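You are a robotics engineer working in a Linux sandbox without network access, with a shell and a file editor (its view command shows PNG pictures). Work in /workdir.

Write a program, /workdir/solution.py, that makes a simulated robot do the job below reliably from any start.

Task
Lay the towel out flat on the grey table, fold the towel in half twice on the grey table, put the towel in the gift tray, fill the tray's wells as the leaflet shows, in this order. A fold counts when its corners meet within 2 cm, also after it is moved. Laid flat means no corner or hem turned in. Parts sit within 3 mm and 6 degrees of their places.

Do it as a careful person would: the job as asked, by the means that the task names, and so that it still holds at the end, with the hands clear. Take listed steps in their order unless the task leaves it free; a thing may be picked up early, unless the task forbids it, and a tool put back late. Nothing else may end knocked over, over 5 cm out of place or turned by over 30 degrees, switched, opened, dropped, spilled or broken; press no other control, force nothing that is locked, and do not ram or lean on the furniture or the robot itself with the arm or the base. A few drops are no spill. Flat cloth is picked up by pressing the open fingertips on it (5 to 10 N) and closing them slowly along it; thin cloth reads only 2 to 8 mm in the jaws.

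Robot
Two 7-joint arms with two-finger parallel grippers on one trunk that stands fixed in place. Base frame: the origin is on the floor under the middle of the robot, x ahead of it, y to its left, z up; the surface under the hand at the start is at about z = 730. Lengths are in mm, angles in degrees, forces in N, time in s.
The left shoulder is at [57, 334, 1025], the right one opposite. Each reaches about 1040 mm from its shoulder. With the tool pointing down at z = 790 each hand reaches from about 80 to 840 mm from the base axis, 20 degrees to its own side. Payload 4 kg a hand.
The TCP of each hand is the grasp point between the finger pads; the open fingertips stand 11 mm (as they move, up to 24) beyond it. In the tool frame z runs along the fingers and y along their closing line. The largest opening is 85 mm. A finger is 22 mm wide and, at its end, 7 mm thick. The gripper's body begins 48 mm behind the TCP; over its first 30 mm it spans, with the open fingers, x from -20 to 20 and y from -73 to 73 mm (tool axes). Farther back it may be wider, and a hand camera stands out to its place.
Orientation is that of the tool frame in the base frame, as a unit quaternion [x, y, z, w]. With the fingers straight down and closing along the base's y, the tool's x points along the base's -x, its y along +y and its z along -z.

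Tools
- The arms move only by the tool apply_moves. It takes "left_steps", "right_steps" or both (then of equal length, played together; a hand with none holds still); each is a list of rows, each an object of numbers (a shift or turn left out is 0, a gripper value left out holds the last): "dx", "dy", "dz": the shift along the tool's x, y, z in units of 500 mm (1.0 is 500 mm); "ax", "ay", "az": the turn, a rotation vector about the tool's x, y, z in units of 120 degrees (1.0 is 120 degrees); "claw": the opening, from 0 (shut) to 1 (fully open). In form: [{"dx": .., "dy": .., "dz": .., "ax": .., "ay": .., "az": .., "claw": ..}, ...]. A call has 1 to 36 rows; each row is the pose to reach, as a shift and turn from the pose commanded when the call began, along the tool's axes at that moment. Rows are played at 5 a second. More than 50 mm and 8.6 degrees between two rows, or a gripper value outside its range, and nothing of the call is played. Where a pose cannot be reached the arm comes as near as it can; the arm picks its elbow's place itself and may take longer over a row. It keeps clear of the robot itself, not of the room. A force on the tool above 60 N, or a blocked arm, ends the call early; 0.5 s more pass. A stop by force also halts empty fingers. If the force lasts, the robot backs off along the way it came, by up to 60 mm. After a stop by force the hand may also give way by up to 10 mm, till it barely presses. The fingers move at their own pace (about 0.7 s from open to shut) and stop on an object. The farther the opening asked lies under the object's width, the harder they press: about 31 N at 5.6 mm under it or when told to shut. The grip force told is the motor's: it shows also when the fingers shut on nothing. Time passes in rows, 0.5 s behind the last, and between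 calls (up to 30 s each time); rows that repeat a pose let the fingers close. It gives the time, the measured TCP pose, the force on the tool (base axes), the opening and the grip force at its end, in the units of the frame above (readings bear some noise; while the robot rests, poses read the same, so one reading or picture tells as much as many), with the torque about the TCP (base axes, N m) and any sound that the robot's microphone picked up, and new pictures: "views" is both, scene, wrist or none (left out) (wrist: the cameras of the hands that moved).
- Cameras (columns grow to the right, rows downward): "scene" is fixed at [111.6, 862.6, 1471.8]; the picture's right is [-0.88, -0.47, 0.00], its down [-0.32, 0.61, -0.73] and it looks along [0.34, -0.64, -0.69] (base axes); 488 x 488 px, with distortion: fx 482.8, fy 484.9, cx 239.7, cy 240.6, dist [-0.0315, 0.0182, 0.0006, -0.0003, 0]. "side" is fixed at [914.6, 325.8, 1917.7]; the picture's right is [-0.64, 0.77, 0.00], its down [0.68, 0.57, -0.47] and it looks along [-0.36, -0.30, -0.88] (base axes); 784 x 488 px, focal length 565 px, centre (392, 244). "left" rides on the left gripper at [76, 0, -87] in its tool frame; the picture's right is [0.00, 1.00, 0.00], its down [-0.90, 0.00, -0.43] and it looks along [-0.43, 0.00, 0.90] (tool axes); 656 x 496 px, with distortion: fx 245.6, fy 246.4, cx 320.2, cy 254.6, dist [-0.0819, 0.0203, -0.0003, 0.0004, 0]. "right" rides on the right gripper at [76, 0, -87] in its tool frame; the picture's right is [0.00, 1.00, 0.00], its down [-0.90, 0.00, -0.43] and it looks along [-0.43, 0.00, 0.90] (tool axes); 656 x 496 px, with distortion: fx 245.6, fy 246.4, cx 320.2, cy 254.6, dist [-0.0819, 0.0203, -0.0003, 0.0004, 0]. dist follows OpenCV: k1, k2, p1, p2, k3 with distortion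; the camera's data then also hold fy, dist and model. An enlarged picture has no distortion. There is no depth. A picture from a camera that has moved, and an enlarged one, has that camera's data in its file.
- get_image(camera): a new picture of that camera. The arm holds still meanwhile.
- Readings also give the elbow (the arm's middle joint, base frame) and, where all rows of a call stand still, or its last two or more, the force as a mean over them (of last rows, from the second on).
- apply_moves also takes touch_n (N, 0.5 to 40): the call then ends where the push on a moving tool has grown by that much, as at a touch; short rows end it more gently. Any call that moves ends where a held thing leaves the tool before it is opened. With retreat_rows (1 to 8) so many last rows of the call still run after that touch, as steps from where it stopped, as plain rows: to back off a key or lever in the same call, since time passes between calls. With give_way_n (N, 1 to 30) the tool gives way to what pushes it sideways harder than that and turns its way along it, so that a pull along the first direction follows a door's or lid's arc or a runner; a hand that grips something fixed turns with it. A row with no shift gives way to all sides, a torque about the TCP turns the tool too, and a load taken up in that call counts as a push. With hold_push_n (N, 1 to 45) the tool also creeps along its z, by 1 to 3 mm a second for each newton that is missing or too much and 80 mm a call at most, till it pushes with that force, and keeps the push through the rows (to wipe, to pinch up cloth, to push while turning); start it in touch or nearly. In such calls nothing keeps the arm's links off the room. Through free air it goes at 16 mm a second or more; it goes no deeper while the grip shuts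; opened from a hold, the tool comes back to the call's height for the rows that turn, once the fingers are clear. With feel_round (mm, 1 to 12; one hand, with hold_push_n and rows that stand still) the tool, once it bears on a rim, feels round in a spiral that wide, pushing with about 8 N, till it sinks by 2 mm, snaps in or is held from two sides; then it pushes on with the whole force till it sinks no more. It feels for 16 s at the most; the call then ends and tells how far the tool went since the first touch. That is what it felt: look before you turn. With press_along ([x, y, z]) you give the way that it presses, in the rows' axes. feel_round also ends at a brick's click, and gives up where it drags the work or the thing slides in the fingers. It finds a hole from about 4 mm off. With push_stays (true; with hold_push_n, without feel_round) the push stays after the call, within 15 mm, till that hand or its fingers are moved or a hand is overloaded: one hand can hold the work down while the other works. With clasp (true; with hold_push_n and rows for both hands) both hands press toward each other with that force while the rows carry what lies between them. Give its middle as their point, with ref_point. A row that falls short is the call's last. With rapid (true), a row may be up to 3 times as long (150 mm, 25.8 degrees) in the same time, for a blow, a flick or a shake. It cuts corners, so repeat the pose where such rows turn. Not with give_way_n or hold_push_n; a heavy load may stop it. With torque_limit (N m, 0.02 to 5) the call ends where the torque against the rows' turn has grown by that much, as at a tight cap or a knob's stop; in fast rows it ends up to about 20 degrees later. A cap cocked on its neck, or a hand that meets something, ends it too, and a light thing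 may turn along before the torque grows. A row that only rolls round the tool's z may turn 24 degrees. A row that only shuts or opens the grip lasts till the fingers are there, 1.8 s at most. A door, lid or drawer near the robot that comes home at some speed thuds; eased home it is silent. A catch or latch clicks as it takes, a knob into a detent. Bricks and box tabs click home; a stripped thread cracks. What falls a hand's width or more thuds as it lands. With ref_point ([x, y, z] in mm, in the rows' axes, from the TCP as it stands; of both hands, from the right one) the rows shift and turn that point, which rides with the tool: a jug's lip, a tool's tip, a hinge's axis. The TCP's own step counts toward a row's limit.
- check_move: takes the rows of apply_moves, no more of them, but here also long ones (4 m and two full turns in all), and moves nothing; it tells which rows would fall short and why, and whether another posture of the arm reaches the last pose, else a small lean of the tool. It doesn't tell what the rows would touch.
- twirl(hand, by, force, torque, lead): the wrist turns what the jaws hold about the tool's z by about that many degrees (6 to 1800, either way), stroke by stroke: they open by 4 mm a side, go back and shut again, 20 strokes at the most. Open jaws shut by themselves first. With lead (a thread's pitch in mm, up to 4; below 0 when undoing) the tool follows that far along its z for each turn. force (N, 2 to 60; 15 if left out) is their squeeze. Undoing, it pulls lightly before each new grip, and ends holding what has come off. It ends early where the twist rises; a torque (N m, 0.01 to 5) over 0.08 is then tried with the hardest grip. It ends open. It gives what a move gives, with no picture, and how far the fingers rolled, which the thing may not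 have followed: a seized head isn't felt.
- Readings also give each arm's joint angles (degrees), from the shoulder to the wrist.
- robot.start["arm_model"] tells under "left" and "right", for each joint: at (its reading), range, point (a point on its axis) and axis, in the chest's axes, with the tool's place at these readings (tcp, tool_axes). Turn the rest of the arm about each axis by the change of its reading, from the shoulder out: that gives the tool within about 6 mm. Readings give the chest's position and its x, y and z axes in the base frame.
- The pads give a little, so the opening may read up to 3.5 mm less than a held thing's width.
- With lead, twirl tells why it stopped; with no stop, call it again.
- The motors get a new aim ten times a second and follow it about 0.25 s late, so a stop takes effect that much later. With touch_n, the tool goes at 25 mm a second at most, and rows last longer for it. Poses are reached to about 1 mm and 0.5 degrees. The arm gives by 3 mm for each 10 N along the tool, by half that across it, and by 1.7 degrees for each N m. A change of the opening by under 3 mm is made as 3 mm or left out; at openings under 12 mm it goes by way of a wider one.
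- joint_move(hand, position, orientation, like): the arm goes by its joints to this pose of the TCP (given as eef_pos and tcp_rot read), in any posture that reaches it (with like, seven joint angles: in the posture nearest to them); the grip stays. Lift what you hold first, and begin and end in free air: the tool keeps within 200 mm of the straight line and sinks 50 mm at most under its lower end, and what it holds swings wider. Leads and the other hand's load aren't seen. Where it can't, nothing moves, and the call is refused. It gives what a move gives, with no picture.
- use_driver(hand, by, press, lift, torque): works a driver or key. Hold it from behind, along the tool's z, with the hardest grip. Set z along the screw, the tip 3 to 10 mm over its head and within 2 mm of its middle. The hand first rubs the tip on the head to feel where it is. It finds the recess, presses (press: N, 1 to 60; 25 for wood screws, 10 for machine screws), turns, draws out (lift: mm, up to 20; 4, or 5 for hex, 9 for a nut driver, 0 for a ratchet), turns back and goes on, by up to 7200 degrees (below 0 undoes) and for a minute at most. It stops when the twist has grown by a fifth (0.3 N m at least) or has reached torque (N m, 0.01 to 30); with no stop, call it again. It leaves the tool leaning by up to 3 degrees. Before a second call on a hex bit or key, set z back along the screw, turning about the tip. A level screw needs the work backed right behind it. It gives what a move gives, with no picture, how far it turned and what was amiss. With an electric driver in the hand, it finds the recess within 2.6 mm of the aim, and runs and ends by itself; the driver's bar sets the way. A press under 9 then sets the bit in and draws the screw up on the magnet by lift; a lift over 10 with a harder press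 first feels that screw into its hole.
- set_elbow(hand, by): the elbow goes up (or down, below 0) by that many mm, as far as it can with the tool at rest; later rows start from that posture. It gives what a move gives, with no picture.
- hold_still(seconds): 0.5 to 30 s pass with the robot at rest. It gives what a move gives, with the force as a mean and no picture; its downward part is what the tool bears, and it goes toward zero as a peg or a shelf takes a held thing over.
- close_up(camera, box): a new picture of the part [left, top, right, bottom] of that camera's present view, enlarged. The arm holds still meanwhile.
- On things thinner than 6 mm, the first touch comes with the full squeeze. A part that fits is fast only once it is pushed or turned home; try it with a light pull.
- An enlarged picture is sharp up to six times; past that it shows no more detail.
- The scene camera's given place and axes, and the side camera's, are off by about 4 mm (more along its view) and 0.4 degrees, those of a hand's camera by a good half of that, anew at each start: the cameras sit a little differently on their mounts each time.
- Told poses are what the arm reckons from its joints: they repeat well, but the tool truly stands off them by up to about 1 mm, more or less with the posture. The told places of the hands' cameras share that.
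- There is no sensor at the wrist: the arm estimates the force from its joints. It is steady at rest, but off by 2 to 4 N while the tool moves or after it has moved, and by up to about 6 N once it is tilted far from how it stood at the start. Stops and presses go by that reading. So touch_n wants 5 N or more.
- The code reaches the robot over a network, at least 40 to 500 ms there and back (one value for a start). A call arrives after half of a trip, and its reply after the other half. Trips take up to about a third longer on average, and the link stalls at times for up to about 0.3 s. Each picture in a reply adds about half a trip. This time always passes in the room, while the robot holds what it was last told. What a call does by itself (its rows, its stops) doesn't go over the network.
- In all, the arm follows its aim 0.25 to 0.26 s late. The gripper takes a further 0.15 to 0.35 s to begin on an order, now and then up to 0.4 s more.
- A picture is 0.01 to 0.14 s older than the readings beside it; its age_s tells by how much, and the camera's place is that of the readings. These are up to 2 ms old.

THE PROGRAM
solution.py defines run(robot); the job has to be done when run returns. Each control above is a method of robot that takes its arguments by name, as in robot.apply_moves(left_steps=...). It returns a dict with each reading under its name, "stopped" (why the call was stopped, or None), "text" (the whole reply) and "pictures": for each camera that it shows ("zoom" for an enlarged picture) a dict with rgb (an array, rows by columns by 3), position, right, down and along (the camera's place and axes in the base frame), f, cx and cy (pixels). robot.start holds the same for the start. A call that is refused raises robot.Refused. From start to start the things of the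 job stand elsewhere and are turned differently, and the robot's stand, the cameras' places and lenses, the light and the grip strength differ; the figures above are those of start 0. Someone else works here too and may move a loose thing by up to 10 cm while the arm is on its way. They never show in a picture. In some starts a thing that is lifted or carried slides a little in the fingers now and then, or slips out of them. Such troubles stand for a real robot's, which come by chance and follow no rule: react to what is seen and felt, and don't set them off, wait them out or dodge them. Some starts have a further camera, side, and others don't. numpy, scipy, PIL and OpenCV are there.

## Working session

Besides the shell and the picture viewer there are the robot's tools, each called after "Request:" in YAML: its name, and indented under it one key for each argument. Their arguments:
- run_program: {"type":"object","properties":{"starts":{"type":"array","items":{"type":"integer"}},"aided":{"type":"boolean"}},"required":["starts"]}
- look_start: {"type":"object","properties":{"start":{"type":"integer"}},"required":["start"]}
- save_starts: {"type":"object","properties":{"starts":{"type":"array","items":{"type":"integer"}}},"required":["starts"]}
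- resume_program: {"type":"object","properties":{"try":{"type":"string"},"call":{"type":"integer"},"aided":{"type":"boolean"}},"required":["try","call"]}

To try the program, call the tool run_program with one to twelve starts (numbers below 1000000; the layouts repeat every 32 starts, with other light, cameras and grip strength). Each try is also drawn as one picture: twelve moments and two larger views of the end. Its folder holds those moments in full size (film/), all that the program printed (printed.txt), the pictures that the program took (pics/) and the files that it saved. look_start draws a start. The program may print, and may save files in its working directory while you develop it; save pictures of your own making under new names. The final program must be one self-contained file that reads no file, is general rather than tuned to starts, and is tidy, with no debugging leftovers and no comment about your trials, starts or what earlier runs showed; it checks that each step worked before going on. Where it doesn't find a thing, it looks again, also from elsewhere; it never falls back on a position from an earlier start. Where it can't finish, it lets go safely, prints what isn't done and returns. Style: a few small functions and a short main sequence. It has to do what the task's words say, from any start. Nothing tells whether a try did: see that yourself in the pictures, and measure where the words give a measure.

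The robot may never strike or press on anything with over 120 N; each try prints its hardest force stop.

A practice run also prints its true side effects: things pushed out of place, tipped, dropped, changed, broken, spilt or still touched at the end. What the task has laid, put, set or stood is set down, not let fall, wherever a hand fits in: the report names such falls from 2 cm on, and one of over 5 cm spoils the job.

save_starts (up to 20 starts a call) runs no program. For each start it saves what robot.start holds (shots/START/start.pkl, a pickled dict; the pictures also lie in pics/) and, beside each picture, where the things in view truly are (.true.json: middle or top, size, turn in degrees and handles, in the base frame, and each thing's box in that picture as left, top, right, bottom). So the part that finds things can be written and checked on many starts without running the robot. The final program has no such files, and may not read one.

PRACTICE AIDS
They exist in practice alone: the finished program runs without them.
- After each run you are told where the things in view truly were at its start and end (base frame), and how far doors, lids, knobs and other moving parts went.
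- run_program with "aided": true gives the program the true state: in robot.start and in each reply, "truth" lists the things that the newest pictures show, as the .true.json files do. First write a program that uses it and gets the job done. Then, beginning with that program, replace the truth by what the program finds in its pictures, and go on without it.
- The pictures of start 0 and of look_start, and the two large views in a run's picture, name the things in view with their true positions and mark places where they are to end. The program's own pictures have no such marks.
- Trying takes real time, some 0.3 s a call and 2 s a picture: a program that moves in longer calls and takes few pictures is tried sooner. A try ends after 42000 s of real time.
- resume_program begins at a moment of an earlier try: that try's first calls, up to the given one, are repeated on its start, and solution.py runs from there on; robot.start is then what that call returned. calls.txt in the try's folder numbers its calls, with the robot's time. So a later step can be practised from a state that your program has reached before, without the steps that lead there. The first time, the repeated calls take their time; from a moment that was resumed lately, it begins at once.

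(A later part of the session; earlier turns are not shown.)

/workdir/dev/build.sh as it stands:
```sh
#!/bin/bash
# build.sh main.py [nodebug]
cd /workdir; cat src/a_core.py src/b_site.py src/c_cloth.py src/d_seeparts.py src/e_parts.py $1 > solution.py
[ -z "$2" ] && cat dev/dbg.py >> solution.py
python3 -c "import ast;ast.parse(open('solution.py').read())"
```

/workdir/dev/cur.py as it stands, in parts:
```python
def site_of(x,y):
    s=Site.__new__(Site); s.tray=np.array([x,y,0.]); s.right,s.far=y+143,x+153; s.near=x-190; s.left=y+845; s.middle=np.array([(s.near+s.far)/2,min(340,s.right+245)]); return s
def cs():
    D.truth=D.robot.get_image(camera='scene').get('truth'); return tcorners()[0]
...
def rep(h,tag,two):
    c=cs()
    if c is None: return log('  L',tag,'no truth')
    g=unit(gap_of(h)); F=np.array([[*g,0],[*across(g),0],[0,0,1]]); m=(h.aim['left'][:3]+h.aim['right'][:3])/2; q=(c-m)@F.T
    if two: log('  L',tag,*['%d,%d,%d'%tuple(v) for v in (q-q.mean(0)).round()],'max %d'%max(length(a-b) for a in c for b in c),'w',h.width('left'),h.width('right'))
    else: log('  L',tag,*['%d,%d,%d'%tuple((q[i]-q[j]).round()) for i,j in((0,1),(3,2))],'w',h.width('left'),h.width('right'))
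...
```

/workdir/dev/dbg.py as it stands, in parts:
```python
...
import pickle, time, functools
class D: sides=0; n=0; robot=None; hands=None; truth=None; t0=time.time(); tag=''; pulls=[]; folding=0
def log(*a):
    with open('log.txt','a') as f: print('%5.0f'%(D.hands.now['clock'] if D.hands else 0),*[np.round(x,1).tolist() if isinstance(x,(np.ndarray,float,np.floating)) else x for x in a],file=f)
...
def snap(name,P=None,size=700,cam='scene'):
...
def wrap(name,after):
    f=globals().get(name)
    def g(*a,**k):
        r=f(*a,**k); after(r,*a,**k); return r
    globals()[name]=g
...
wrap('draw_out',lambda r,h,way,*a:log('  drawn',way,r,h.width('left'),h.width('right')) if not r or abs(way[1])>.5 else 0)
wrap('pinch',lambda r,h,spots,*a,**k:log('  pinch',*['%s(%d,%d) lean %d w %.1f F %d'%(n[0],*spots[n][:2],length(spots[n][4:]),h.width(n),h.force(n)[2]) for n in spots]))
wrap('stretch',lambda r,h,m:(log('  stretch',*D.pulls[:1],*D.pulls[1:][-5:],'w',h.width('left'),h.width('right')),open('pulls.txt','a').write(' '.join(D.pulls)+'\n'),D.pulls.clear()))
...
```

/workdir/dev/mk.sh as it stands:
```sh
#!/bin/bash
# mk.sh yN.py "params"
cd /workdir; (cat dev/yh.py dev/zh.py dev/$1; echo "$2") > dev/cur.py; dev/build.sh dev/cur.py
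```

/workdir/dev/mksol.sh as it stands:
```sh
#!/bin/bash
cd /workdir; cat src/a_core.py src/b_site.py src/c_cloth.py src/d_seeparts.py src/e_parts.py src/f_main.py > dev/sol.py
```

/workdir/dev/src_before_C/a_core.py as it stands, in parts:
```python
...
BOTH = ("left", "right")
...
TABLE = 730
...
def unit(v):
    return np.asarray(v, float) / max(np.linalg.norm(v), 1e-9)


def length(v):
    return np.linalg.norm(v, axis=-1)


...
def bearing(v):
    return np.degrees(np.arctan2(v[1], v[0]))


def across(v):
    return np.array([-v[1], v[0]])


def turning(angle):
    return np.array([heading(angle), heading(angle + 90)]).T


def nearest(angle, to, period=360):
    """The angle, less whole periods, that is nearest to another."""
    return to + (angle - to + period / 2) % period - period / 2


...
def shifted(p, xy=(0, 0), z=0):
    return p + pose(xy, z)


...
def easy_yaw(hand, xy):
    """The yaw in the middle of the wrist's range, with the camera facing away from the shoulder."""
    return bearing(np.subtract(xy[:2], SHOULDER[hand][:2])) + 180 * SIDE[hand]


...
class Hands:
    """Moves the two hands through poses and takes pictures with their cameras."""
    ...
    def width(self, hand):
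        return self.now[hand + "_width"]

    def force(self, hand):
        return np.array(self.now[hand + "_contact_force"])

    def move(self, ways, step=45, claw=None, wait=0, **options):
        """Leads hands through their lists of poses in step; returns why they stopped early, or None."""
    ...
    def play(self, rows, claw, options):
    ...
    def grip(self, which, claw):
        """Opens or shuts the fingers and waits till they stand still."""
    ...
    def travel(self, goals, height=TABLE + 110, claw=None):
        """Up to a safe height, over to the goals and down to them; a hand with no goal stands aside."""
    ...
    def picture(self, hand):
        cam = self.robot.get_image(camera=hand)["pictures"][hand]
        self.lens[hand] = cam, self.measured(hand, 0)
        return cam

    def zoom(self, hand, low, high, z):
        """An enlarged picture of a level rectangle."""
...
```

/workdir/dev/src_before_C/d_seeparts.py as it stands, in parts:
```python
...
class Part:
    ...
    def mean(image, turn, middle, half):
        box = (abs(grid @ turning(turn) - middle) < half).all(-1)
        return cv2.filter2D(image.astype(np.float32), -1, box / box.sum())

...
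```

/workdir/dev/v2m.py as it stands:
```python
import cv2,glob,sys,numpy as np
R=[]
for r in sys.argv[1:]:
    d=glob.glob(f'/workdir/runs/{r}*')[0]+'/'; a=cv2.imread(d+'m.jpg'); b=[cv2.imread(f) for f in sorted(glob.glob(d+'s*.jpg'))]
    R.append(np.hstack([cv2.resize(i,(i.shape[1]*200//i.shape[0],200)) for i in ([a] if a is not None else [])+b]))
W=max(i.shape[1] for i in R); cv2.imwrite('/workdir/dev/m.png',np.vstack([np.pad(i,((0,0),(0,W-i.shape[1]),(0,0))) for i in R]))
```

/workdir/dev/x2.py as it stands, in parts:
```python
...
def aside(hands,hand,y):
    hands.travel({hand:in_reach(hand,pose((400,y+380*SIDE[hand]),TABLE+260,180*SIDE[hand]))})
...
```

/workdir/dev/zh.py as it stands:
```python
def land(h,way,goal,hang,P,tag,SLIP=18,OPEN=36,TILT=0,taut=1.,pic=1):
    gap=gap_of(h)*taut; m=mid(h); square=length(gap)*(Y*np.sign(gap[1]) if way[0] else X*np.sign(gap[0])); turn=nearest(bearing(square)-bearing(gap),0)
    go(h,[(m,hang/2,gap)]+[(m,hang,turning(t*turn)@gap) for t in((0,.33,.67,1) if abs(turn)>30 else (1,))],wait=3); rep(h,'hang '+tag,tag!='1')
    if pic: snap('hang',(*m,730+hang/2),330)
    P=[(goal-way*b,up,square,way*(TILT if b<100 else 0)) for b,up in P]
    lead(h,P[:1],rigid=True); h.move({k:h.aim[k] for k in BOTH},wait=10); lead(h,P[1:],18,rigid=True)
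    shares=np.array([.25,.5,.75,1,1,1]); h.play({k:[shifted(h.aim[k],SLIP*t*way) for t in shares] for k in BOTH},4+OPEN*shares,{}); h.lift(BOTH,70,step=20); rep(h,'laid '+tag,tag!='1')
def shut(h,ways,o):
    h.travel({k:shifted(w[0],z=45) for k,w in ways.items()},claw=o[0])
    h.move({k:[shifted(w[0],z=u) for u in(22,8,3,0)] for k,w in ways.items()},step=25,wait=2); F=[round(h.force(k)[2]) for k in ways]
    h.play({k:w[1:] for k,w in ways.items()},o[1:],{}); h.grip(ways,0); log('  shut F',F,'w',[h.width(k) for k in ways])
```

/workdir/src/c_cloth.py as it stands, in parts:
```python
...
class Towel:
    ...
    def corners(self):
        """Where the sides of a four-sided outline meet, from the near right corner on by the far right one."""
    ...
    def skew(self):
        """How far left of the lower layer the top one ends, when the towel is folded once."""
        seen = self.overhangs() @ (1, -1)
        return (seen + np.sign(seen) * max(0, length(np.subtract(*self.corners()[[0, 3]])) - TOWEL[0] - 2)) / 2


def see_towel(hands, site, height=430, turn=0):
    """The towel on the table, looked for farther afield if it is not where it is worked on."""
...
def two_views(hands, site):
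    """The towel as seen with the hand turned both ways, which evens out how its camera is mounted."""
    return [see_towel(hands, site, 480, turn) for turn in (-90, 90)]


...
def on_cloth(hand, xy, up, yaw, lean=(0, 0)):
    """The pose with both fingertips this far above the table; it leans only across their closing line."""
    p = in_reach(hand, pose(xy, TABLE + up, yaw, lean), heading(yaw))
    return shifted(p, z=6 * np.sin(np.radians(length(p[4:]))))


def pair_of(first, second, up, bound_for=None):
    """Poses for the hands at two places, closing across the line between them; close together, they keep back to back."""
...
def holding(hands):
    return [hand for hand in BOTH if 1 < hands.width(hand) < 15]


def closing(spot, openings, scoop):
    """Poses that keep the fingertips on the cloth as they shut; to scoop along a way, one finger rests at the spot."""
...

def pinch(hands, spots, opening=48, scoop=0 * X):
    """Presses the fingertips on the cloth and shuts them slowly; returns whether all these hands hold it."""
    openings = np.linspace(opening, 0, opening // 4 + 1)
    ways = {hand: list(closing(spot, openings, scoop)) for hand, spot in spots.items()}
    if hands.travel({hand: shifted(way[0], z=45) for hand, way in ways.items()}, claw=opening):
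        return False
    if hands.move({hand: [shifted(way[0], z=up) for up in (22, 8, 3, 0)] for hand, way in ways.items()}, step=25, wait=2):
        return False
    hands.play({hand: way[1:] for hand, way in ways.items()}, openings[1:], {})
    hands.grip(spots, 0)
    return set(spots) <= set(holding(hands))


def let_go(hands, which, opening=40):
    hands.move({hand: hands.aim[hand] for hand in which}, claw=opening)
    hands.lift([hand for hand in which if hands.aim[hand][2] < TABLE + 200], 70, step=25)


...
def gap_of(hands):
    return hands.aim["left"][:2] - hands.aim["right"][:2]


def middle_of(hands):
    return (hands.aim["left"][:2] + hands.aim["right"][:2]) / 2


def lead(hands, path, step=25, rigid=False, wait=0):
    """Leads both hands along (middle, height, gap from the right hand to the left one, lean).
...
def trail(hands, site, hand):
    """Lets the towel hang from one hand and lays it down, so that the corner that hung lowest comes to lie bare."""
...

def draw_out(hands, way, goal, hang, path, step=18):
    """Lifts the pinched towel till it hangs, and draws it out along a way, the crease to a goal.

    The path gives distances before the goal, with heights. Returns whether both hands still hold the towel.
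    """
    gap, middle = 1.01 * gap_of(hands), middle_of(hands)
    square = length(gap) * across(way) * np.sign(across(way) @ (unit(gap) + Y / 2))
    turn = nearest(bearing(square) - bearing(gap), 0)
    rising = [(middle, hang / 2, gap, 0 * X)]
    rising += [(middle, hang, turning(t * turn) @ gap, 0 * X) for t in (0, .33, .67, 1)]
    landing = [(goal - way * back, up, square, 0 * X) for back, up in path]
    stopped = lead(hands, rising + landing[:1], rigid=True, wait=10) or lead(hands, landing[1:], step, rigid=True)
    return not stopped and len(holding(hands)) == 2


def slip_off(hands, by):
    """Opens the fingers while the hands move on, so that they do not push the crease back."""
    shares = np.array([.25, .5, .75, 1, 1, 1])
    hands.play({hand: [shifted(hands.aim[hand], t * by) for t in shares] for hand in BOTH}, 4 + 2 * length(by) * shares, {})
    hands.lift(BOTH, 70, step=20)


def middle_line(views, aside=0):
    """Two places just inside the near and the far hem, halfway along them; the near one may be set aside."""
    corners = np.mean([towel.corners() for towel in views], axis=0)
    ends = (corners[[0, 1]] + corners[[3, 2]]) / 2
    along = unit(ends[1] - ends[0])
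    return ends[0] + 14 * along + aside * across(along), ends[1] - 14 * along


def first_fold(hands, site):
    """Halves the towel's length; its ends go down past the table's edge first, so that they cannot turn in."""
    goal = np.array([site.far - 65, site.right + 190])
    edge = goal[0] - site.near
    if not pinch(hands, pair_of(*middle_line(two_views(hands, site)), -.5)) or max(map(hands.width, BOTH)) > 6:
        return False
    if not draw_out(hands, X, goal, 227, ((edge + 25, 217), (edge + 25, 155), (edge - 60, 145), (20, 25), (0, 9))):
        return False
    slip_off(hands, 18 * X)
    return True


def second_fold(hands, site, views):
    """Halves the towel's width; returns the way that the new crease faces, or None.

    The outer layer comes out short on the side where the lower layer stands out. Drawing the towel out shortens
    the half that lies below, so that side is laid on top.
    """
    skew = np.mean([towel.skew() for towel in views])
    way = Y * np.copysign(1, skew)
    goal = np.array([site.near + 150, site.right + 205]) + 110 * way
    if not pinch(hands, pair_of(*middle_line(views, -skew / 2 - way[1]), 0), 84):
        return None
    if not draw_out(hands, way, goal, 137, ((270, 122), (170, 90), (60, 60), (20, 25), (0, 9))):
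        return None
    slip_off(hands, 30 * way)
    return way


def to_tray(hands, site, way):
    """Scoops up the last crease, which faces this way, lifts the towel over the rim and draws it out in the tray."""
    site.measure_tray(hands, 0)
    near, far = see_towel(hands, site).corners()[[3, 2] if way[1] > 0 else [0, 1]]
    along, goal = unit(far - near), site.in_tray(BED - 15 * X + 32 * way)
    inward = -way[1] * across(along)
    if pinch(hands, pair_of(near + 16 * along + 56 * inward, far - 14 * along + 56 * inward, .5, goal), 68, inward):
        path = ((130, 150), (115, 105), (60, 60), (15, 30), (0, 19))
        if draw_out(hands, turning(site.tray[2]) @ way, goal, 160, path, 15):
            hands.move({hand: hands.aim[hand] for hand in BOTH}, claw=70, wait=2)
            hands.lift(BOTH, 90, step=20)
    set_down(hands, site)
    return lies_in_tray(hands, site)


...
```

View /workdir/dev/m.png

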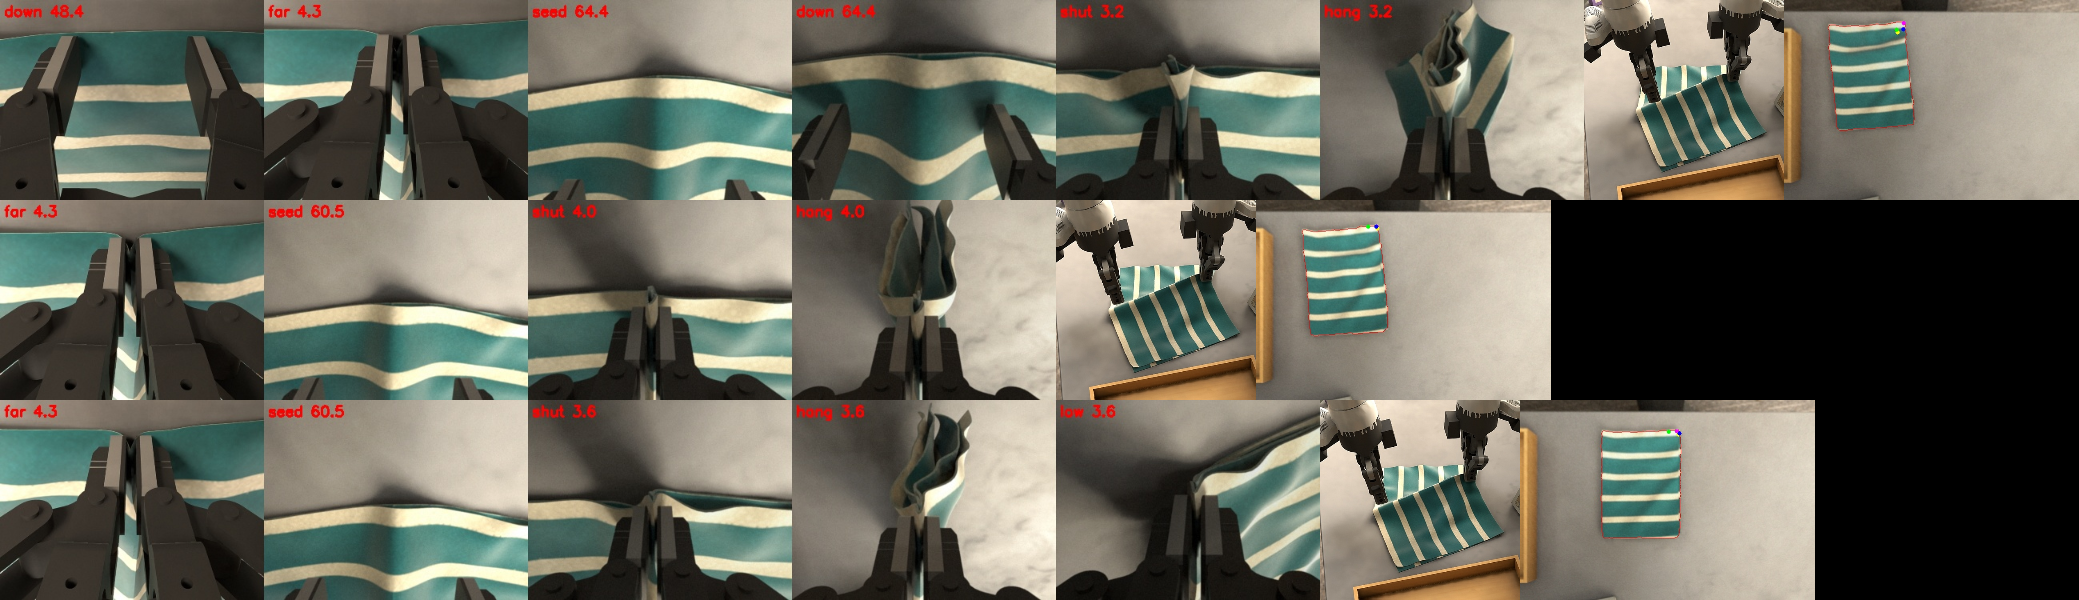

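```bash
cd /workdir; for d in $(ls -d runs/084_start* | sort -t t -k3 -n); do echo "== ${d##*start}"; grep -A1 "views" $d/log.txt | grep -v "^--" | sed -E 's/^ +//; s/  +/ /g; s/, /,/g; s/ lean 0//g' | awk '/views/{v=$0; next} /pinch/{ if (v !~ /skew/) print v, "|", $0; else print "      ", v; v=""; next} {print "      ", v; v=""}' | cut -c1-170; done
```

```text
== 5
353 views #180 [300,407,298,421] open 1.00  | 364 pinch l(593,118) w 2.4 F 3 r(322,121) w 2.4 F 5
       393 views #193 [210,301,208,302] open 0.50 0,1 1,7 skew [-6.5,-8.9] true -3.0
1459 views #665 [294,414,298,418] open 0.99  | 1469 pinch l(591,87) w 2.7 F 4 r(323,89) w 2.7 F 3
       1498 views #678 [203,298,210,303] open 0.51 -3,-10 -8,7 skew [-8.9,-4.8] true -8.5
2473 views #1093 [293,411,295,415] open 0.98  | 2484 pinch l(595,85) w 2.7 F 6 r(329,95) w 2.7 F 3
       2513 views #1106 [214,293,210,309] open 0.49 -10,-33 -1,10 skew [-9.7,-11.7] true -21.5
== 7
607 views #278 [295,412,293,418] open 0.95  | 618 pinch l(549,75) w 1.6 F 1 r(283,79) w 2.4 F 8
       648 views #291 [209,289,218,296] open 0.52 0,20 -45,-21 skew [-3.8,1.2] true -20.5
== 10
240 views #128 [293,402,292,409] open 0.98  | 251 pinch l(598,16) w 2.3 F 5 r(334,11) w 2.9 F 5
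       281 views #141 [207,292,205,300] open 0.51 -2,4 2,-7 skew [7.3,8.0] true 5.5
== 14
257 views #143 [292,406,296,416] open 0.98  | 267 pinch l(598,22) w 2.8 F 4 r(332,21) w 2.5 F 6
       296 views #156 [210,296,203,298] open 0.50 -4,2 2,-4 skew [3.3,3.5] true 3.0
486 views #244 [294,407,293,415] open 0.99  | 497 pinch l(596,20) w 2.8 F 4 r(330,20) w 2.8 F 7
       526 views #257 [210,294,207,295] open 0.50 -17,4 3,1 skew [2.8,2.9] true 1.5
1771 views #788 [294,405,290,409] open 0.97  | 1782 pinch l(600,13) w 2.5 F 4 r(336,26) w 2.8 F 8
       1812 views #801 [207,295,206,304] open 0.50 -1,-7 1,16 skew [-9.8,-14.0] true -11.5
== 16
192 views #106 [295,405,294,416] open 0.98  | 203 pinch l(594,16) w 2.8 F 5 r(327,9) w 2.8 F 7
       232 views #119 [211,299,207,302] open 0.50 -3,6 0,-5 skew [6.3,5.6] true 5.5
643 views #298 [285,413,297,416] open 0.98  | 654 pinch l(596,6) w 2.8 F 5 r(333,3) w 2.4 F 7
       683 views #311 [209,296,208,305] open 0.52 -2,9 -3,-4 skew [-8.7,-9.3] true -6.5
== 18
304 views #149 [292,408,285,410] open 1.00  | 317 pinch l(238,-80) w 2.8 F 6 r(498,-76) w 3.2 F 6
520 views #234 [290,403,289,404] open 0.98  | 532 pinch l(237,-85) w 2.8 F 8 r(499,-87) w 2.4 F 6
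       562 views #247 [192,294,204,290] open 0.48 3,0 -12,0 skew [-0.5,0.2] true 0.0
933 views #397 [289,408,292,408] open 1.00  | 946 pinch l(235,-93) w 2.8 F 7 r(498,-98) w 4.0 F 7
       975 views #411 [202,296,205,293] open 0.51 -1,2 3,9 skew [-2.2,-3.0] true -3.5
== 20
223 views #113 [293,405,292,412] open 1.00  | 235 pinch l(544,72) w 2.7 F 4 r(279,68) w 2.3 F 5
       266 views #126 [209,296,203,299] open 0.52 1,2 -4,-21 skew [10.7,9.4] true 11.5
944 views #413 [289,403,291,408] open 0.98  | 956 pinch l(547,56) w 2.7 F 6 r(285,57) w 2.3 F 9
       987 views #426 [207,298,202,296] open 0.50 -4,-2 -4,9 skew [-6.4,-4.8] true -5.5
== 21
252 views #140 [297,411,292,406] open 0.99  | 264 pinch l(504,32) w 8.5 F 8 r(237,26) w 2.9 F 3
321 views #169 [297,410,294,408] open 1.00  | 332 pinch l(502,35) w 2.3 F 6 r(235,32) w 2.9 F 3
       362 views #182 [207,302,206,308] open 0.51 -7,9 -22,-14 skew [6.4,9.6] true -11.5
1454 views #625 [293,409,291,415] open 0.99  | 1465 pinch l(502,12) w 2.3 F 7 r(238,18) w 2.3 F 4
       1495 views #638 [210,297,203,306] open 0.52 -1,-4 -4,17 skew [-9.8,-13.6] true -10.5
== 22
539 views #224 [292,404,291,403] open 0.99  | 553 pinch l(597,119) w 2.9 F 2 r(333,116) w 10.8 F 4
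660 views #267 [292,402,290,402] open 0.98  | 674 pinch l(596,112) w 2.3 F 2 r(333,112) w 10.8 F 4
782 views #310 [291,398,289,401] open 0.97  | 795 pinch l(595,111) w 3.2 F 6 r(333,111) w 10.8 F 5
== 24
274 views #129 [291,406,293,412] open 0.99  | 287 pinch l(592,-1) w 2.3 F 5 r(328,6) w 2.3 F 6
       318 views #142 [208,295,205,301] open 0.51 1,-7 -1,9 skew [-10.8,-10.1] true -8.0
557 views #229 [292,406,295,411] open 0.99  | 570 pinch l(593,24) w 2.7 F 4 r(328,21) w 2.3 F 5
       602 views #242 [204,295,207,299] open 0.49 4,-10 -5,3 skew [5.4,0.0] true 6.5
== 26
181 views #101 [293,406,292,412] open 1.00  | 191 pinch l(551,70) w 2.6 F 3 r(286,68) w 2.6 F 8
       221 views #114 [207,299,203,295] open 0.50 2,1 -3,-5 skew [3.2,1.2] true 3.0
== 28
592 views #274 [291,408,292,412] open 0.98  | 603 pinch l(595,112) w 2.9 F 6 r(332,110) w 2.4 F 6
       633 views #287 [209,295,206,294] open 0.50 2,-3 -5,-1 skew [0.5,-0.8] true 1.0
1260 views #560 [293,405,294,411] open 0.99  | 1271 pinch l(597,116) w 2.0 F 7 r(332,115) w 2.4 F 11
       1302 views #573 [207,294,206,298] open 0.50 1,-4 -3,0 skew [-3.1,-1.0] true 2.0
1902 views #826 [295,404,302,406] open 0.99  | 1913 pinch l(595,100) w 2.4 F 5 r(324,97) w 2.4 F 8
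       1943 views #839 [207,294,203,298] open 0.52 1,-5 -6,1 skew [-2.2,0.0] true 3.0
```

```bash
cd /workdir; python3 - <<'E'
import re
s=open('src/c_cloth.py').read()
a=s.index('def pinch('); b=s.index('def let_go(')
s=s[:a]+'''def nip(hands, spots, opening=48, scoop=0 * X):
    """Sets the fingertips down from above and shuts them slowly; returns whether all these hands hold cloth."""
    openings = np.linspace(opening, 0, opening // 4 + 1)
    ways = {hand: list(closing(spot, openings, scoop)) for hand, spot in spots.items()}
    if hands.move({hand: shifted(way[0], z=45) for hand, way in ways.items()}, claw=opening):
        return False
    if hands.move({hand: [shifted(way[0], z=up) for up in (22, 8, 3, 0)] for hand, way in ways.items()}, step=25, wait=2):
        return False
    hands.play({hand: way[1:] for hand, way in ways.items()}, openings[1:], {})
    hands.grip(spots, 0)
    return set(spots) <= set(holding(hands))


def hover(hands, spots, opening):
    return not hands.travel({hand: shifted(spot, z=50) for hand, spot in spots.items()}, claw=opening)


def pinch(hands, spots, opening=48, scoop=0 * X):
    return hover(hands, spots, opening) and nip(hands, spots, opening, scoop)


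'''+s[b:]
a=s.index('def draw_out('); b=s.index('def slip_off(')
s=s[:a]+'''def draw_out(hands, way, goal, hang, path, step=18):
    """Lifts the pinched towel till it hangs, and draws it out along a way, the crease to a goal.

    The path gives distances before the goal, with heights and how far the fingertips trail. Trailing, they bend
    the layers less, so that these shift less on each other. Returns whether both hands still hold the towel.
    """
    gap, middle = 1.01 * unit(gap_of(hands)) * length((hands.aim["left"] - hands.aim["right"])[:3]), middle_of(hands)
    square = length(gap) * across(way) * np.sign(across(way) @ (unit(gap) + Y / 2))
    turn = nearest(bearing(square) - bearing(gap), 0)
    rising = [(middle, hang / 2, gap, 0 * X)]
    rising += [(middle, hang, turning(t * turn) @ gap, 0 * X) for t in (0, .33, .67, 1)]
    landing = [(goal - way * back, up, square, -way * trail) for back, up, trail in path]
    stopped = lead(hands, rising + landing[:1], rigid=True, wait=10) or lead(hands, landing[1:], step, rigid=True)
    return not stopped and len(holding(hands)) == 2


'''+s[b:]
s=s.replace('''    if not draw_out(hands, X, goal, 227, ((edge + 25, 217), (edge + 25, 155), (edge - 60, 145), (20, 25), (0, 9))):
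''','''    path = ((edge + 25, 217, 0), (edge + 25, 155, 0), (edge - 60, 145, 0), (20, 25, 0), (0, 9, 0))
    if not draw_out(hands, X, goal, 227, path):
''')
s=s.replace("path = ((130, 150), (115, 105), (60, 60), (15, 30), (0, 19))","path = ((130, 150, 0), (115, 105, 0), (60, 60, 0), (15, 30, 0), (0, 19, 0))")
a=s.index('def second_fold('); b=s.index('def to_tray(')
s=s[:a]+'''def take_ridge(hands, views):
    """One hand lifts the first crease by its middle; the other clamps the ridge that this raises in both layers."""
    near, far = middle_line(views)
    spots = pair_of(near + 15 * unit(far - near), far, -1)
    at_hems, at_crease = sorted(spots, key=lambda hand: spots[hand][0])
    if not hover(hands, spots, 60) or not nip(hands, {at_crease: spots[at_crease]}):
        return False
    hands.move({at_crease: shifted(hands.aim[at_crease], z=65)}, step=15, wait=2)
    return nip(hands, {at_hems: shifted(spots[at_hems], z=9)}, 60)


def second_fold(hands, site, views):
    """Halves the towel's width; returns the way that the new crease faces, or None.

    The outer layer comes out short on the side where the lower layer stands out. Drawing the towel out shortens
    the half that lies below, so that side is laid on top.
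    """
    way = Y * np.copysign(1, np.mean([towel.skew() for towel in views])) * D.flip
    goal = np.array([site.near + 150, site.right + 205]) + 110 * way
    path = ((280, 140, D.tilt), (180, 108, D.tilt), (70, 70, D.tilt), (20, 25, 0), (0, 9, 0))
    if not take_ridge(hands, views) or not draw_out(hands, way, goal, 155, path):
        return None
    slip_off(hands, 18 * way)
    return way


'''+s[b:]
s=s.replace('''def middle_line(views, aside=0):
    """Two places just inside the near and the far hem, halfway along them; the near one may be set aside."""''','''def middle_line(views):
    """Two places just inside the near and the far hem, halfway along them."""''').replace("ends[0] + 14 * along + aside * across(along)","ends[0] + 14 * along")
open('src/c_cloth.py','w').write(s)
d=open('dev/dbg.py').read()
d=d.replace("class D: sides=0;","class D: flip=1; tilt=35; sides=0;").replace("wrap('pinch',","wrap('nip',")
open('dev/dbg.py','w').write(d)
E
cat > dev/z6.py <<'E'
def run(robot):
    h=Hands(robot); site=site_of(*SITE); D.folding=1; D.flip=FLIP; D.tilt=TILT
    _l=lead
    def lead2(hh,path,*a,**k):
        r=_l(hh,path,*a,**k)
        if k.get('wait'): rep(h,'hang',1); log('   leans',h.aim['left'][4:],h.aim['right'][4:])
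        return r
    globals()['lead']=lead2
    way=second_fold(h,site,two_views(h,site)); rep(h,'laid',1); see_towel(h,site)
    if TRAY_TOO: log('tray',to_tray(h,site,way))
SITE=(425,-375);FLIP=1;TILT=35;TRAY_TOO=0
E
dev/mk.sh z6.py ""
```

```text
(no output)
```

Request:
resume_program:
  try: "050_start6"
  call: 127
  aided: true

```text
start 6: the program ran to its end; ended at 384 s after 24 calls; force stops 0; side effects: none; picture: runs/090_start6/film.png
truly, at the start (base frame, mm): towel middle [497.0, -68.0, 756.0], its own corners [[511.0, 44.0, 731.0], [452.0, -47.0, 731.0], [393.0, -111.0, 743.0], [596.0, -40.0, 731.0]], 21% lying open; grey table top [565.0, -45.0, 730.0], turned -90.0 degrees; gift tray top [425.0, -349.0, 735.0], turned -90.0 degrees; cedar block middle [326.0, 319.0, 752.0], turned -8.0 degrees; cedar block middle [380.0, 304.0, 752.0], turned 8.0 degrees; soap bar middle [298.0, 372.0, 752.0], turned 112.0 degrees; teal mending spool middle [658.0, 248.0, 753.0], turned 84.0 degrees; yellow mending spool middle [512.0, 356.0, 753.0], turned -8.0 degrees; cream mending spool middle [717.0, 111.0, 753.0], turned 107.0 degrees; gift tray leaflet middle [734.0, -264.0, 863.0], turned -79.0 degrees; gift tray middle [425.0, -375.0, 745.0], turned -90.0 degrees
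truly, at the end (base frame, mm): towel middle [379.0, 28.0, 734.0], its own corners [[276.0, -32.0, 731.0], [285.0, -43.0, 735.0], [278.0, -48.0, 737.0], [282.0, -34.0, 742.0]], 26% lying open; grey table top [565.0, -45.0, 730.0], turned -90.0 degrees; gift tray top [425.0, -349.0, 735.0], turned -90.0 degrees; cedar block middle [391.0, 387.0, 752.0], turned 3.0 degrees; cedar block middle [570.0, 417.0, 752.0], turned 23.0 degrees; soap bar middle [298.0, 372.0, 752.0], turned 112.0 degrees; teal mending spool middle [658.0, 248.0, 753.0], turned 84.0 degrees; yellow mending spool middle [512.0, 356.0, 753.0], turned -8.0 degrees; cream mending spool middle [717.0, 111.0, 753.0], turned 107.0 degrees; gift tray middle [425.0, -375.0, 745.0], turned -90.0 degrees; stretcher middle [480.0, -632.0, 747.0], turned 0.0 degrees; hand wheel middle [300.0, -660.0, 761.0], turned 90.0 degrees; gift tray leaflet middle [734.0, -264.0, 863.0], turned -79.0 degrees; loom beam middle [474.0, -690.0, 743.0], turned -90.0 degrees
```

```bash
cd /workdir; cat runs/090*/log.txt | cut -c1-170
```

```text
  330 views #5 [212, 299, 206, 301] open 0.51 -3,4 0,-8 skew [7.9, 6.6] true 6.0
  349   pinch r(522,-49) lean 7 w 2.9 F 7
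  361   pinch l(356,-49) lean 7 w 3.6 F 0
  367   L hang 1,-20,-2 -3,4,0 3,4,-8 -1,10,10 max 32 w 3.6 2.9
  367    leans [7.0, -35.0] [-7.0, -35.0]
  373   drawn [0.0, 1.0] True 3.6 3.2
  377   L laid 4,-7,-5 -5,4,-1 2,9,1 -2,-5,6 max 17 w 40.3 40.3
  384 s03_towel #24 share 0.27 sides [209, 152, 200, 156] blunt 1 open 0.26 2,5 -2,-9 5,-4 -4,7 max 17 over [13.5, 11.5]
  384 END real 183
```

```bash
cd /workdir; cat > dev/z7.py <<'E'
def pic(h,n,tag='',R=50,p=None):
    p=h.aim[n][:2] if p is None else p; cam=h.zoom(n,p-(R*.8,R),p+(R*.5,R),TABLE+15 if h.aim[n][2]<TABLE+90 else h.aim[n][2]); im=cv2.resize(cam['rgb'][...,::-1],(330,250))
    cv2.putText(im,'%s %.1f'%(tag,h.width(n)),(5,20),0,.6,(0,0,255),2); D.ims.append(im); cv2.imwrite('m.jpg',np.hstack(D.ims))
def pat(tag,way):
    c=cs(); c=c[np.argsort(-c[:,2])]; s=c[:,:2]@way; log('  P',tag,'short',(s-s.min()).astype(int).tolist(),'x',(c[:,0]-c[:,0].min()).astype(int).tolist(),'z',(c[:,2]-730).astype(int).tolist(),'max %d'%max(length(a-b) for a in c for b in c),'edge %d'%s.min()); return c
def run(robot):
    h=Hands(robot); site=site_of(*SITE); D.folding=1; D.ims=[]
    near,far=np.array(NEAR,float),np.array(FAR,float); u=unit(far-near); way=Y*WAY
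    sp=pair_of(near+INSET*u,far,-1); n,f=sorted(sp,key=lambda k:sp[k][0]); hover(h,sp,W); h.picture(n)
    nip(h,{f:sp[f]}); h.move({f:shifted(h.aim[f],z=H)},step=15,wait=2)
    nip(h,{n:shifted(sp[n],z=UP+1)},W); pic(h,n,'shut')
    goal=np.array([site.near+150,site.right+205])+110*way
    draw_out(h,way,goal,155,((280,140,TILT),(180,108,TILT),(70,70,TILT),(20,25,0),(0,9,0))); slip_off(h,18*way); c=pat('laid',way); snap('laid',c.mean(0)+(40,40*WAY,0),200)
    for push in PAT:
        e=(c[:,:2]@way).min(); p=np.array([c[:,0].min()+PX,e*WAY]); yaw=nearest(0,easy_yaw(n,p),180)
        P=[on_cloth(n,p+b*way,up,yaw) for b,up in((-25,40),(-25,10),(-25,PU),(push-7,PU),(-10,PU+1),(-20,50))]
        h.travel({n:P[0]},TABLE+70,claw=0); h.move({n:P[1:4]},step=8,wait=2); log('F',h.force(n)); pic(h,n,'pat'); h.move({n:P[4:]},step=15); c=pat('pat',way); snap('pat',c.mean(0)+(40,40*WAY,0),200)
SITE=(425,-375);NEAR=(341,-49);FAR=(522,-49);WAY=1;TILT=35;INSET=15;UP=8;W=60;H=65;PAT=();PX=10;PU=0
E
dev/mk.sh z7.py "PAT=(14,10)"
```

```text
(no output)
```

Request:
resume_program:
  try: "050_start6"
  call: 127
  aided: true

```text
start 6: the program ran to its end; ended at 388 s after 31 calls; force stops 0; side effects: none; picture: runs/091_start6/film.png
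truly, at the start (base frame, mm): towel middle [497.0, -68.0, 756.0], its own corners [[511.0, 44.0, 731.0], [452.0, -47.0, 731.0], [393.0, -111.0, 743.0], [596.0, -40.0, 731.0]], 21% lying open; grey table top [565.0, -45.0, 730.0], turned -90.0 degrees; gift tray top [425.0, -349.0, 735.0], turned -90.0 degrees; cedar block middle [326.0, 319.0, 752.0], turned -8.0 degrees; cedar block middle [380.0, 304.0, 752.0], turned 8.0 degrees; soap bar middle [298.0, 372.0, 752.0], turned 112.0 degrees; teal mending spool middle [658.0, 248.0, 753.0], turned 84.0 degrees; yellow mending spool middle [512.0, 356.0, 753.0], turned -8.0 degrees; cream mending spool middle [717.0, 111.0, 753.0], turned 107.0 degrees; gift tray leaflet middle [734.0, -264.0, 863.0], turned -79.0 degrees; gift tray middle [425.0, -375.0, 745.0], turned -90.0 degrees
truly, at the end (base frame, mm): towel middle [373.0, 37.0, 735.0], its own corners [[258.0, 1.0, 731.0], [268.0, -1.0, 743.0], [275.0, -42.0, 731.0], [276.0, -12.0, 740.0]], 27% lying open; grey table top [565.0, -45.0, 730.0], turned -90.0 degrees; gift tray top [425.0, -349.0, 735.0], turned -90.0 degrees; cedar block middle [391.0, 387.0, 752.0], turned 3.0 degrees; cedar block middle [570.0, 417.0, 752.0], turned 23.0 degrees; soap bar middle [298.0, 372.0, 752.0], turned 112.0 degrees; teal mending spool middle [658.0, 248.0, 753.0], turned 84.0 degrees; yellow mending spool middle [512.0, 356.0, 753.0], turned -8.0 degrees; cream mending spool middle [717.0, 111.0, 753.0], turned 107.0 degrees; gift tray middle [425.0, -375.0, 745.0], turned -90.0 degrees; hand wheel middle [300.0, -660.0, 761.0], turned 90.0 degrees; stretcher middle [480.0, -632.0, 747.0], turned 0.0 degrees; loom beam middle [474.0, -690.0, 743.0], turned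 -90.0 degrees; thumb nut middle [300.0, -730.0, 736.0], turned -90.0 degrees; cross rail middle [480.0, -748.0, 736.0], turned 0.0 degrees; thumb nut middle [300.0, -790.0, 736.0], turned -90.0 degrees
```

```bash
cd /workdir; dev/mk.sh z7.py "UP=-1;W=56"
```

```text
(no output)
```

Request:
resume_program:
  try: "050_start6"
  call: 127
  aided: true

```text
start 6: the program ran to its end; ended at 367 s after 20 calls; force stops 0; side effects: none; picture: runs/092_start6/film.png
truly, at the start (base frame, mm): towel middle [497.0, -68.0, 756.0], its own corners [[511.0, 44.0, 731.0], [452.0, -47.0, 731.0], [393.0, -111.0, 743.0], [596.0, -40.0, 731.0]], 21% lying open; grey table top [565.0, -45.0, 730.0], turned -90.0 degrees; gift tray top [425.0, -349.0, 735.0], turned -90.0 degrees; cedar block middle [326.0, 319.0, 752.0], turned -8.0 degrees; cedar block middle [380.0, 304.0, 752.0], turned 8.0 degrees; soap bar middle [298.0, 372.0, 752.0], turned 112.0 degrees; teal mending spool middle [658.0, 248.0, 753.0], turned 84.0 degrees; yellow mending spool middle [512.0, 356.0, 753.0], turned -8.0 degrees; cream mending spool middle [717.0, 111.0, 753.0], turned 107.0 degrees; gift tray leaflet middle [734.0, -264.0, 863.0], turned -79.0 degrees; gift tray middle [425.0, -375.0, 745.0], turned -90.0 degrees
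truly, at the end (base frame, mm): towel middle [377.0, 32.0, 734.0], its own corners [[271.0, -20.0, 731.0], [277.0, -32.0, 737.0], [279.0, -48.0, 731.0], [279.0, -29.0, 742.0]], 27% lying open; grey table top [565.0, -45.0, 730.0], turned -90.0 degrees; gift tray top [425.0, -349.0, 735.0], turned -90.0 degrees; cedar block middle [391.0, 387.0, 752.0], turned 3.0 degrees; cedar block middle [570.0, 417.0, 752.0], turned 23.0 degrees; soap bar middle [298.0, 372.0, 752.0], turned 112.0 degrees; teal mending spool middle [658.0, 248.0, 753.0], turned 84.0 degrees; yellow mending spool middle [512.0, 356.0, 753.0], turned -8.0 degrees; cream mending spool middle [717.0, 111.0, 753.0], turned 107.0 degrees; gift tray leaflet middle [734.0, -264.0, 863.0], turned -79.0 degrees
```

```bash
cd /workdir; cat runs/09[12]*/log.txt | cut -c1-170; python3 dev/v2m.py 091 092
```

```text
  335   pinch r(522,-49) lean 7 w 3.2 F 8
  347   pinch l(356,-49) lean 7 w 3.6 F 0
  359   drawn [0.0, 1.0] True 3.6 2.9
  363   P laid short [42, 32, 44, 0] x [10, 18, 0, 16] z [12, 10, 1, 1] max 46 edge -43
  375 F [-0.4, -1.3, -2.5]
  378   P pat short [41, 30, 43, 0] x [10, 18, 0, 17] z [13, 10, 1, 1] max 46 edge -42
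  384 F [-0.4, -0.9, -1.5]
  386   P pat short [41, 30, 43, 0] x [10, 18, 0, 17] z [13, 10, 1, 1] max 46 edge -42
  386 END real 216
  336   pinch r(522,-49) lean 7 w 4.9 F 6
  348   pinch l(356,-49) lean 7 w 3.6 F 6
  361   drawn [0.0, 1.0] True 3.6 3.2
  364   P laid short [19, 16, 28, 0] x [8, 6, 0, 8] z [12, 7, 1, 1] max 29 edge -48
  364 END real 170
```

View /workdir/dev/m.png

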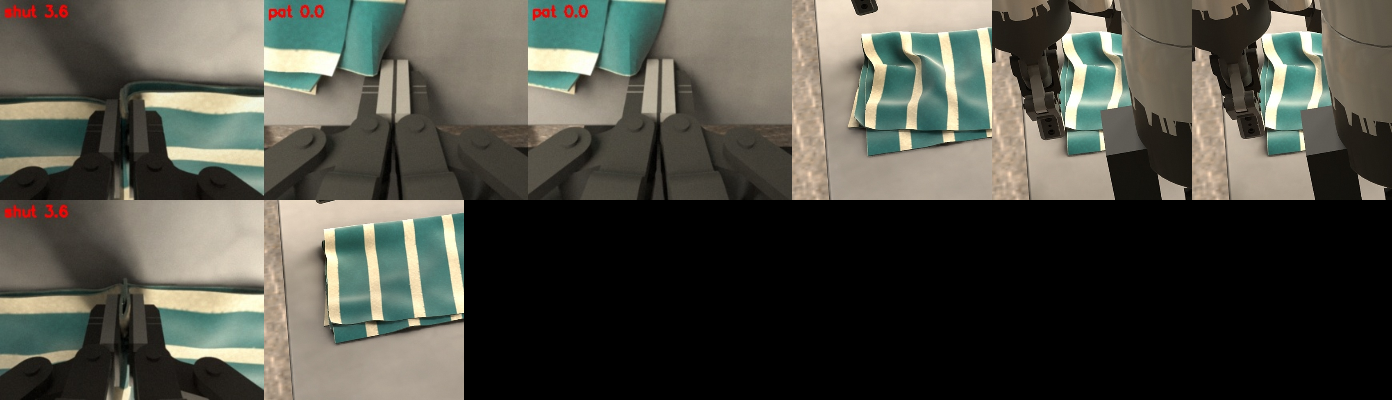

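```bash
cd /workdir; sed -n '1,5p' dev/z7.py > dev/zp.py; cat > dev/z8b.py <<'E'
def run(robot):
    h=Hands(robot); site=site_of(*SITE); D.folding=1; D.ims=[]
    q=np.array(Q,float) if Q else np.mean([t.corners() for t in two_views(h,site)],0); log(q); c0=cs()
    u=unit(q[1]-q[0]); way=across(u); v=unit(q[2]-q[3])
    a=np.array([q[0]+IN*u,q[1]-14*u])+DD*way; b=np.array([q[3]+IN*v,q[2]-14*v])-(DD-OVER)*across(v)
    sp=pair_of(*a,UP,b.mean(0)); n,f=sorted(sp,key=lambda k:sp[k][0]); hover(h,sp,W); h.picture(n)
    nip(h,sp,W,way); pic(h,n,'shut')
    m0,m1=middle_of(h),b.mean(0); g0=gap_of(h); g1=length(g0)*v*np.sign(g0@v); R=length(m1-m0)/2; P=[]
    for t in (20,45,70,95,120,145,165,180):
        s=(1-np.cos(np.radians(t)))/2; P.append((m0+s*(m1-m0),K*R*np.sin(np.radians(t))+LOW*t/180,g0+s*(g1-g0),-way*TILT*min(1,t/120)))
    lead(h,P[:4],STEP,rigid=True); snap('mid',(*((m0+m1)/2),760),300); lead(h,P[4:],STEP,rigid=True,wait=2); pic(h,n,'low'); pat('low',-way); snap('low',(*m1,760),300)
    sh=np.array([.25,.5,.75,1,1,1]); h.play({k:[shifted(h.aim[k],SLIP*t*way,RISE*t) for t in sh] for k in BOTH},4+OPEN*sh,{}); pic(h,n,'open')
    h.move({k:[shifted(h.aim[k],way*OUT,OUTZ),shifted(h.aim[k],way*(OUT+10),70)] for k in BOTH},step=15); c=pat('laid',-way); log('moved',(c0-cs()).astype(int).tolist()); see_towel(h,site)
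SITE=(425,-375);Q=0;IN=16;DD=42;W=56;UP=.5;OVER=0;K=.75;LOW=14;TILT=30;STEP=20;SLIP=10;RISE=6;OPEN=22;OUT=45;OUTZ=8
E
cat dev/zp.py dev/z8b.py > dev/z8.py; dev/mk.sh z8.py ""
```

```text
(no output)
```

Request:
resume_program:
  try: "050_start6"
  call: 127
  aided: true

```text
start 6: the program ran to its end; ended at 375 s after 28 calls; force stops 0; side effects: none; picture: runs/093_start6/film.png
truly, at the start (base frame, mm): towel middle [497.0, -68.0, 756.0], its own corners [[511.0, 44.0, 731.0], [452.0, -47.0, 731.0], [393.0, -111.0, 743.0], [596.0, -40.0, 731.0]], 21% lying open; grey table top [565.0, -45.0, 730.0], turned -90.0 degrees; gift tray top [425.0, -349.0, 735.0], turned -90.0 degrees; cedar block middle [326.0, 319.0, 752.0], turned -8.0 degrees; cedar block middle [380.0, 304.0, 752.0], turned 8.0 degrees; soap bar middle [298.0, 372.0, 752.0], turned 112.0 degrees; teal mending spool middle [658.0, 248.0, 753.0], turned 84.0 degrees; yellow mending spool middle [512.0, 356.0, 753.0], turned -8.0 degrees; cream mending spool middle [717.0, 111.0, 753.0], turned 107.0 degrees; gift tray leaflet middle [734.0, -264.0, 863.0], turned -79.0 degrees; gift tray middle [425.0, -375.0, 745.0], turned -90.0 degrees
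truly, at the end (base frame, mm): towel middle [425.0, 27.0, 734.0], its own corners [[326.0, 101.0, 733.0], [328.0, 96.0, 731.0], [330.0, 89.0, 751.0], [333.0, 101.0, 735.0]], 26% lying open; grey table top [565.0, -45.0, 730.0], turned -90.0 degrees; gift tray top [425.0, -349.0, 735.0], turned -90.0 degrees; cedar block middle [391.0, 387.0, 752.0], turned 3.0 degrees; cedar block middle [570.0, 417.0, 752.0], turned 23.0 degrees; soap bar middle [298.0, 372.0, 752.0], turned 112.0 degrees; teal mending spool middle [658.0, 248.0, 753.0], turned 84.0 degrees; yellow mending spool middle [512.0, 356.0, 753.0], turned -8.0 degrees; cream mending spool middle [717.0, 111.0, 753.0], turned 107.0 degrees; gift tray middle [425.0, -375.0, 745.0], turned -90.0 degrees; stretcher middle [480.0, -632.0, 747.0], turned 0.0 degrees; hand wheel middle [300.0, -660.0, 761.0], turned 90.0 degrees; gift tray leaflet middle [734.0, -264.0, 863.0], turned -79.0 degrees; loom beam middle [474.0, -690.0, 743.0], turned -90.0 degrees
```

```bash
cd /workdir; cat runs/093*/log.txt | cut -c1-170; python3 dev/v2m.py 093
```

```text
  330 views #5 [211, 299, 205, 301] open 0.51 -3,4 0,-8 skew [7.9, 5.8] true 6.0
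  330 [[326.8999938964844, -199.3000030517578], [538.2000122070312, -199.8000030517578], [533.9000244140625, 99.5999984741211], [329.1000061035156, 101.5]]
  351   pinch l(343,-157) lean 0 w 2.9 F 1 r(524,-157) lean 0 w 2.3 F 8
  360   P low short [25, 39, 0, 4] x [9, 5, 0, 3] z [39, 15, 6, 1] max 43 edge -98
  366   SHORT l [342, 124, 820, -1, 0, -30] at [342, 91, 753, -1] r [523, 123, 820, -181, 0, -28] at [523, 84, 751, -181] n: row 2 (row 2: joint 4 at its end (1 is at the
  366   P laid short [12, 0, 0, 5] x [4, 7, 0, 2] z [21, 5, 3, 1] max 22 edge -101
  366 moved [[1, 0, 1], [2, 1, 0], [0, -289, -20], [-3, -293, 1]]
  374 s05_towel #28 share 0.26 sides [212, 147, 203, 151] blunt 2 open 0.26 1,-8 4,4 -3,4 -1,-1 max 22 over [0.0, 5.5]
  374 END real 126
```

View /workdir/dev/m.png

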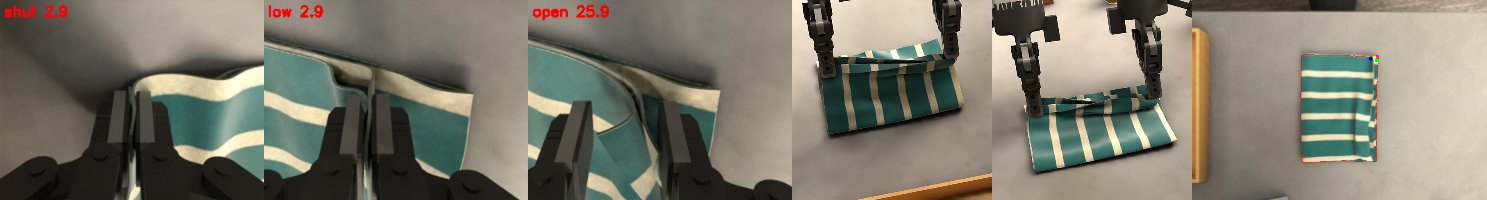

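```bash
cd /workdir; d=runs/093_start6; ls $d; python3 - <<'E'
import cv2,numpy as np,glob
d='/workdir/runs/093_start6/'
a=cv2.imread(d+'m.jpg'); b=[cv2.imread(f) for f in sorted(glob.glob(d+'s*.jpg'))]
print([i.shape for i in b])
t=b[2][100:380,170:420]
r1=cv2.resize(a,(1320,333)); r2=np.hstack([cv2.resize(i,(440,440)) for i in (b[0],b[1],t)])
cv2.imwrite('/workdir/dev/m.png',np.vstack([r1,r2]))
E
```

```text
calls.txt
film
film.png
log.txt
m.jpg
pics
printed.txt
s01_towel.pkl
s02_towel.pkl
s03_mid.jpg
s04_low.jpg
s05_towel.jpg
s05_towel.pkl
solution.py
[(488, 488, 3), (488, 488, 3), (393, 580, 3)]
```

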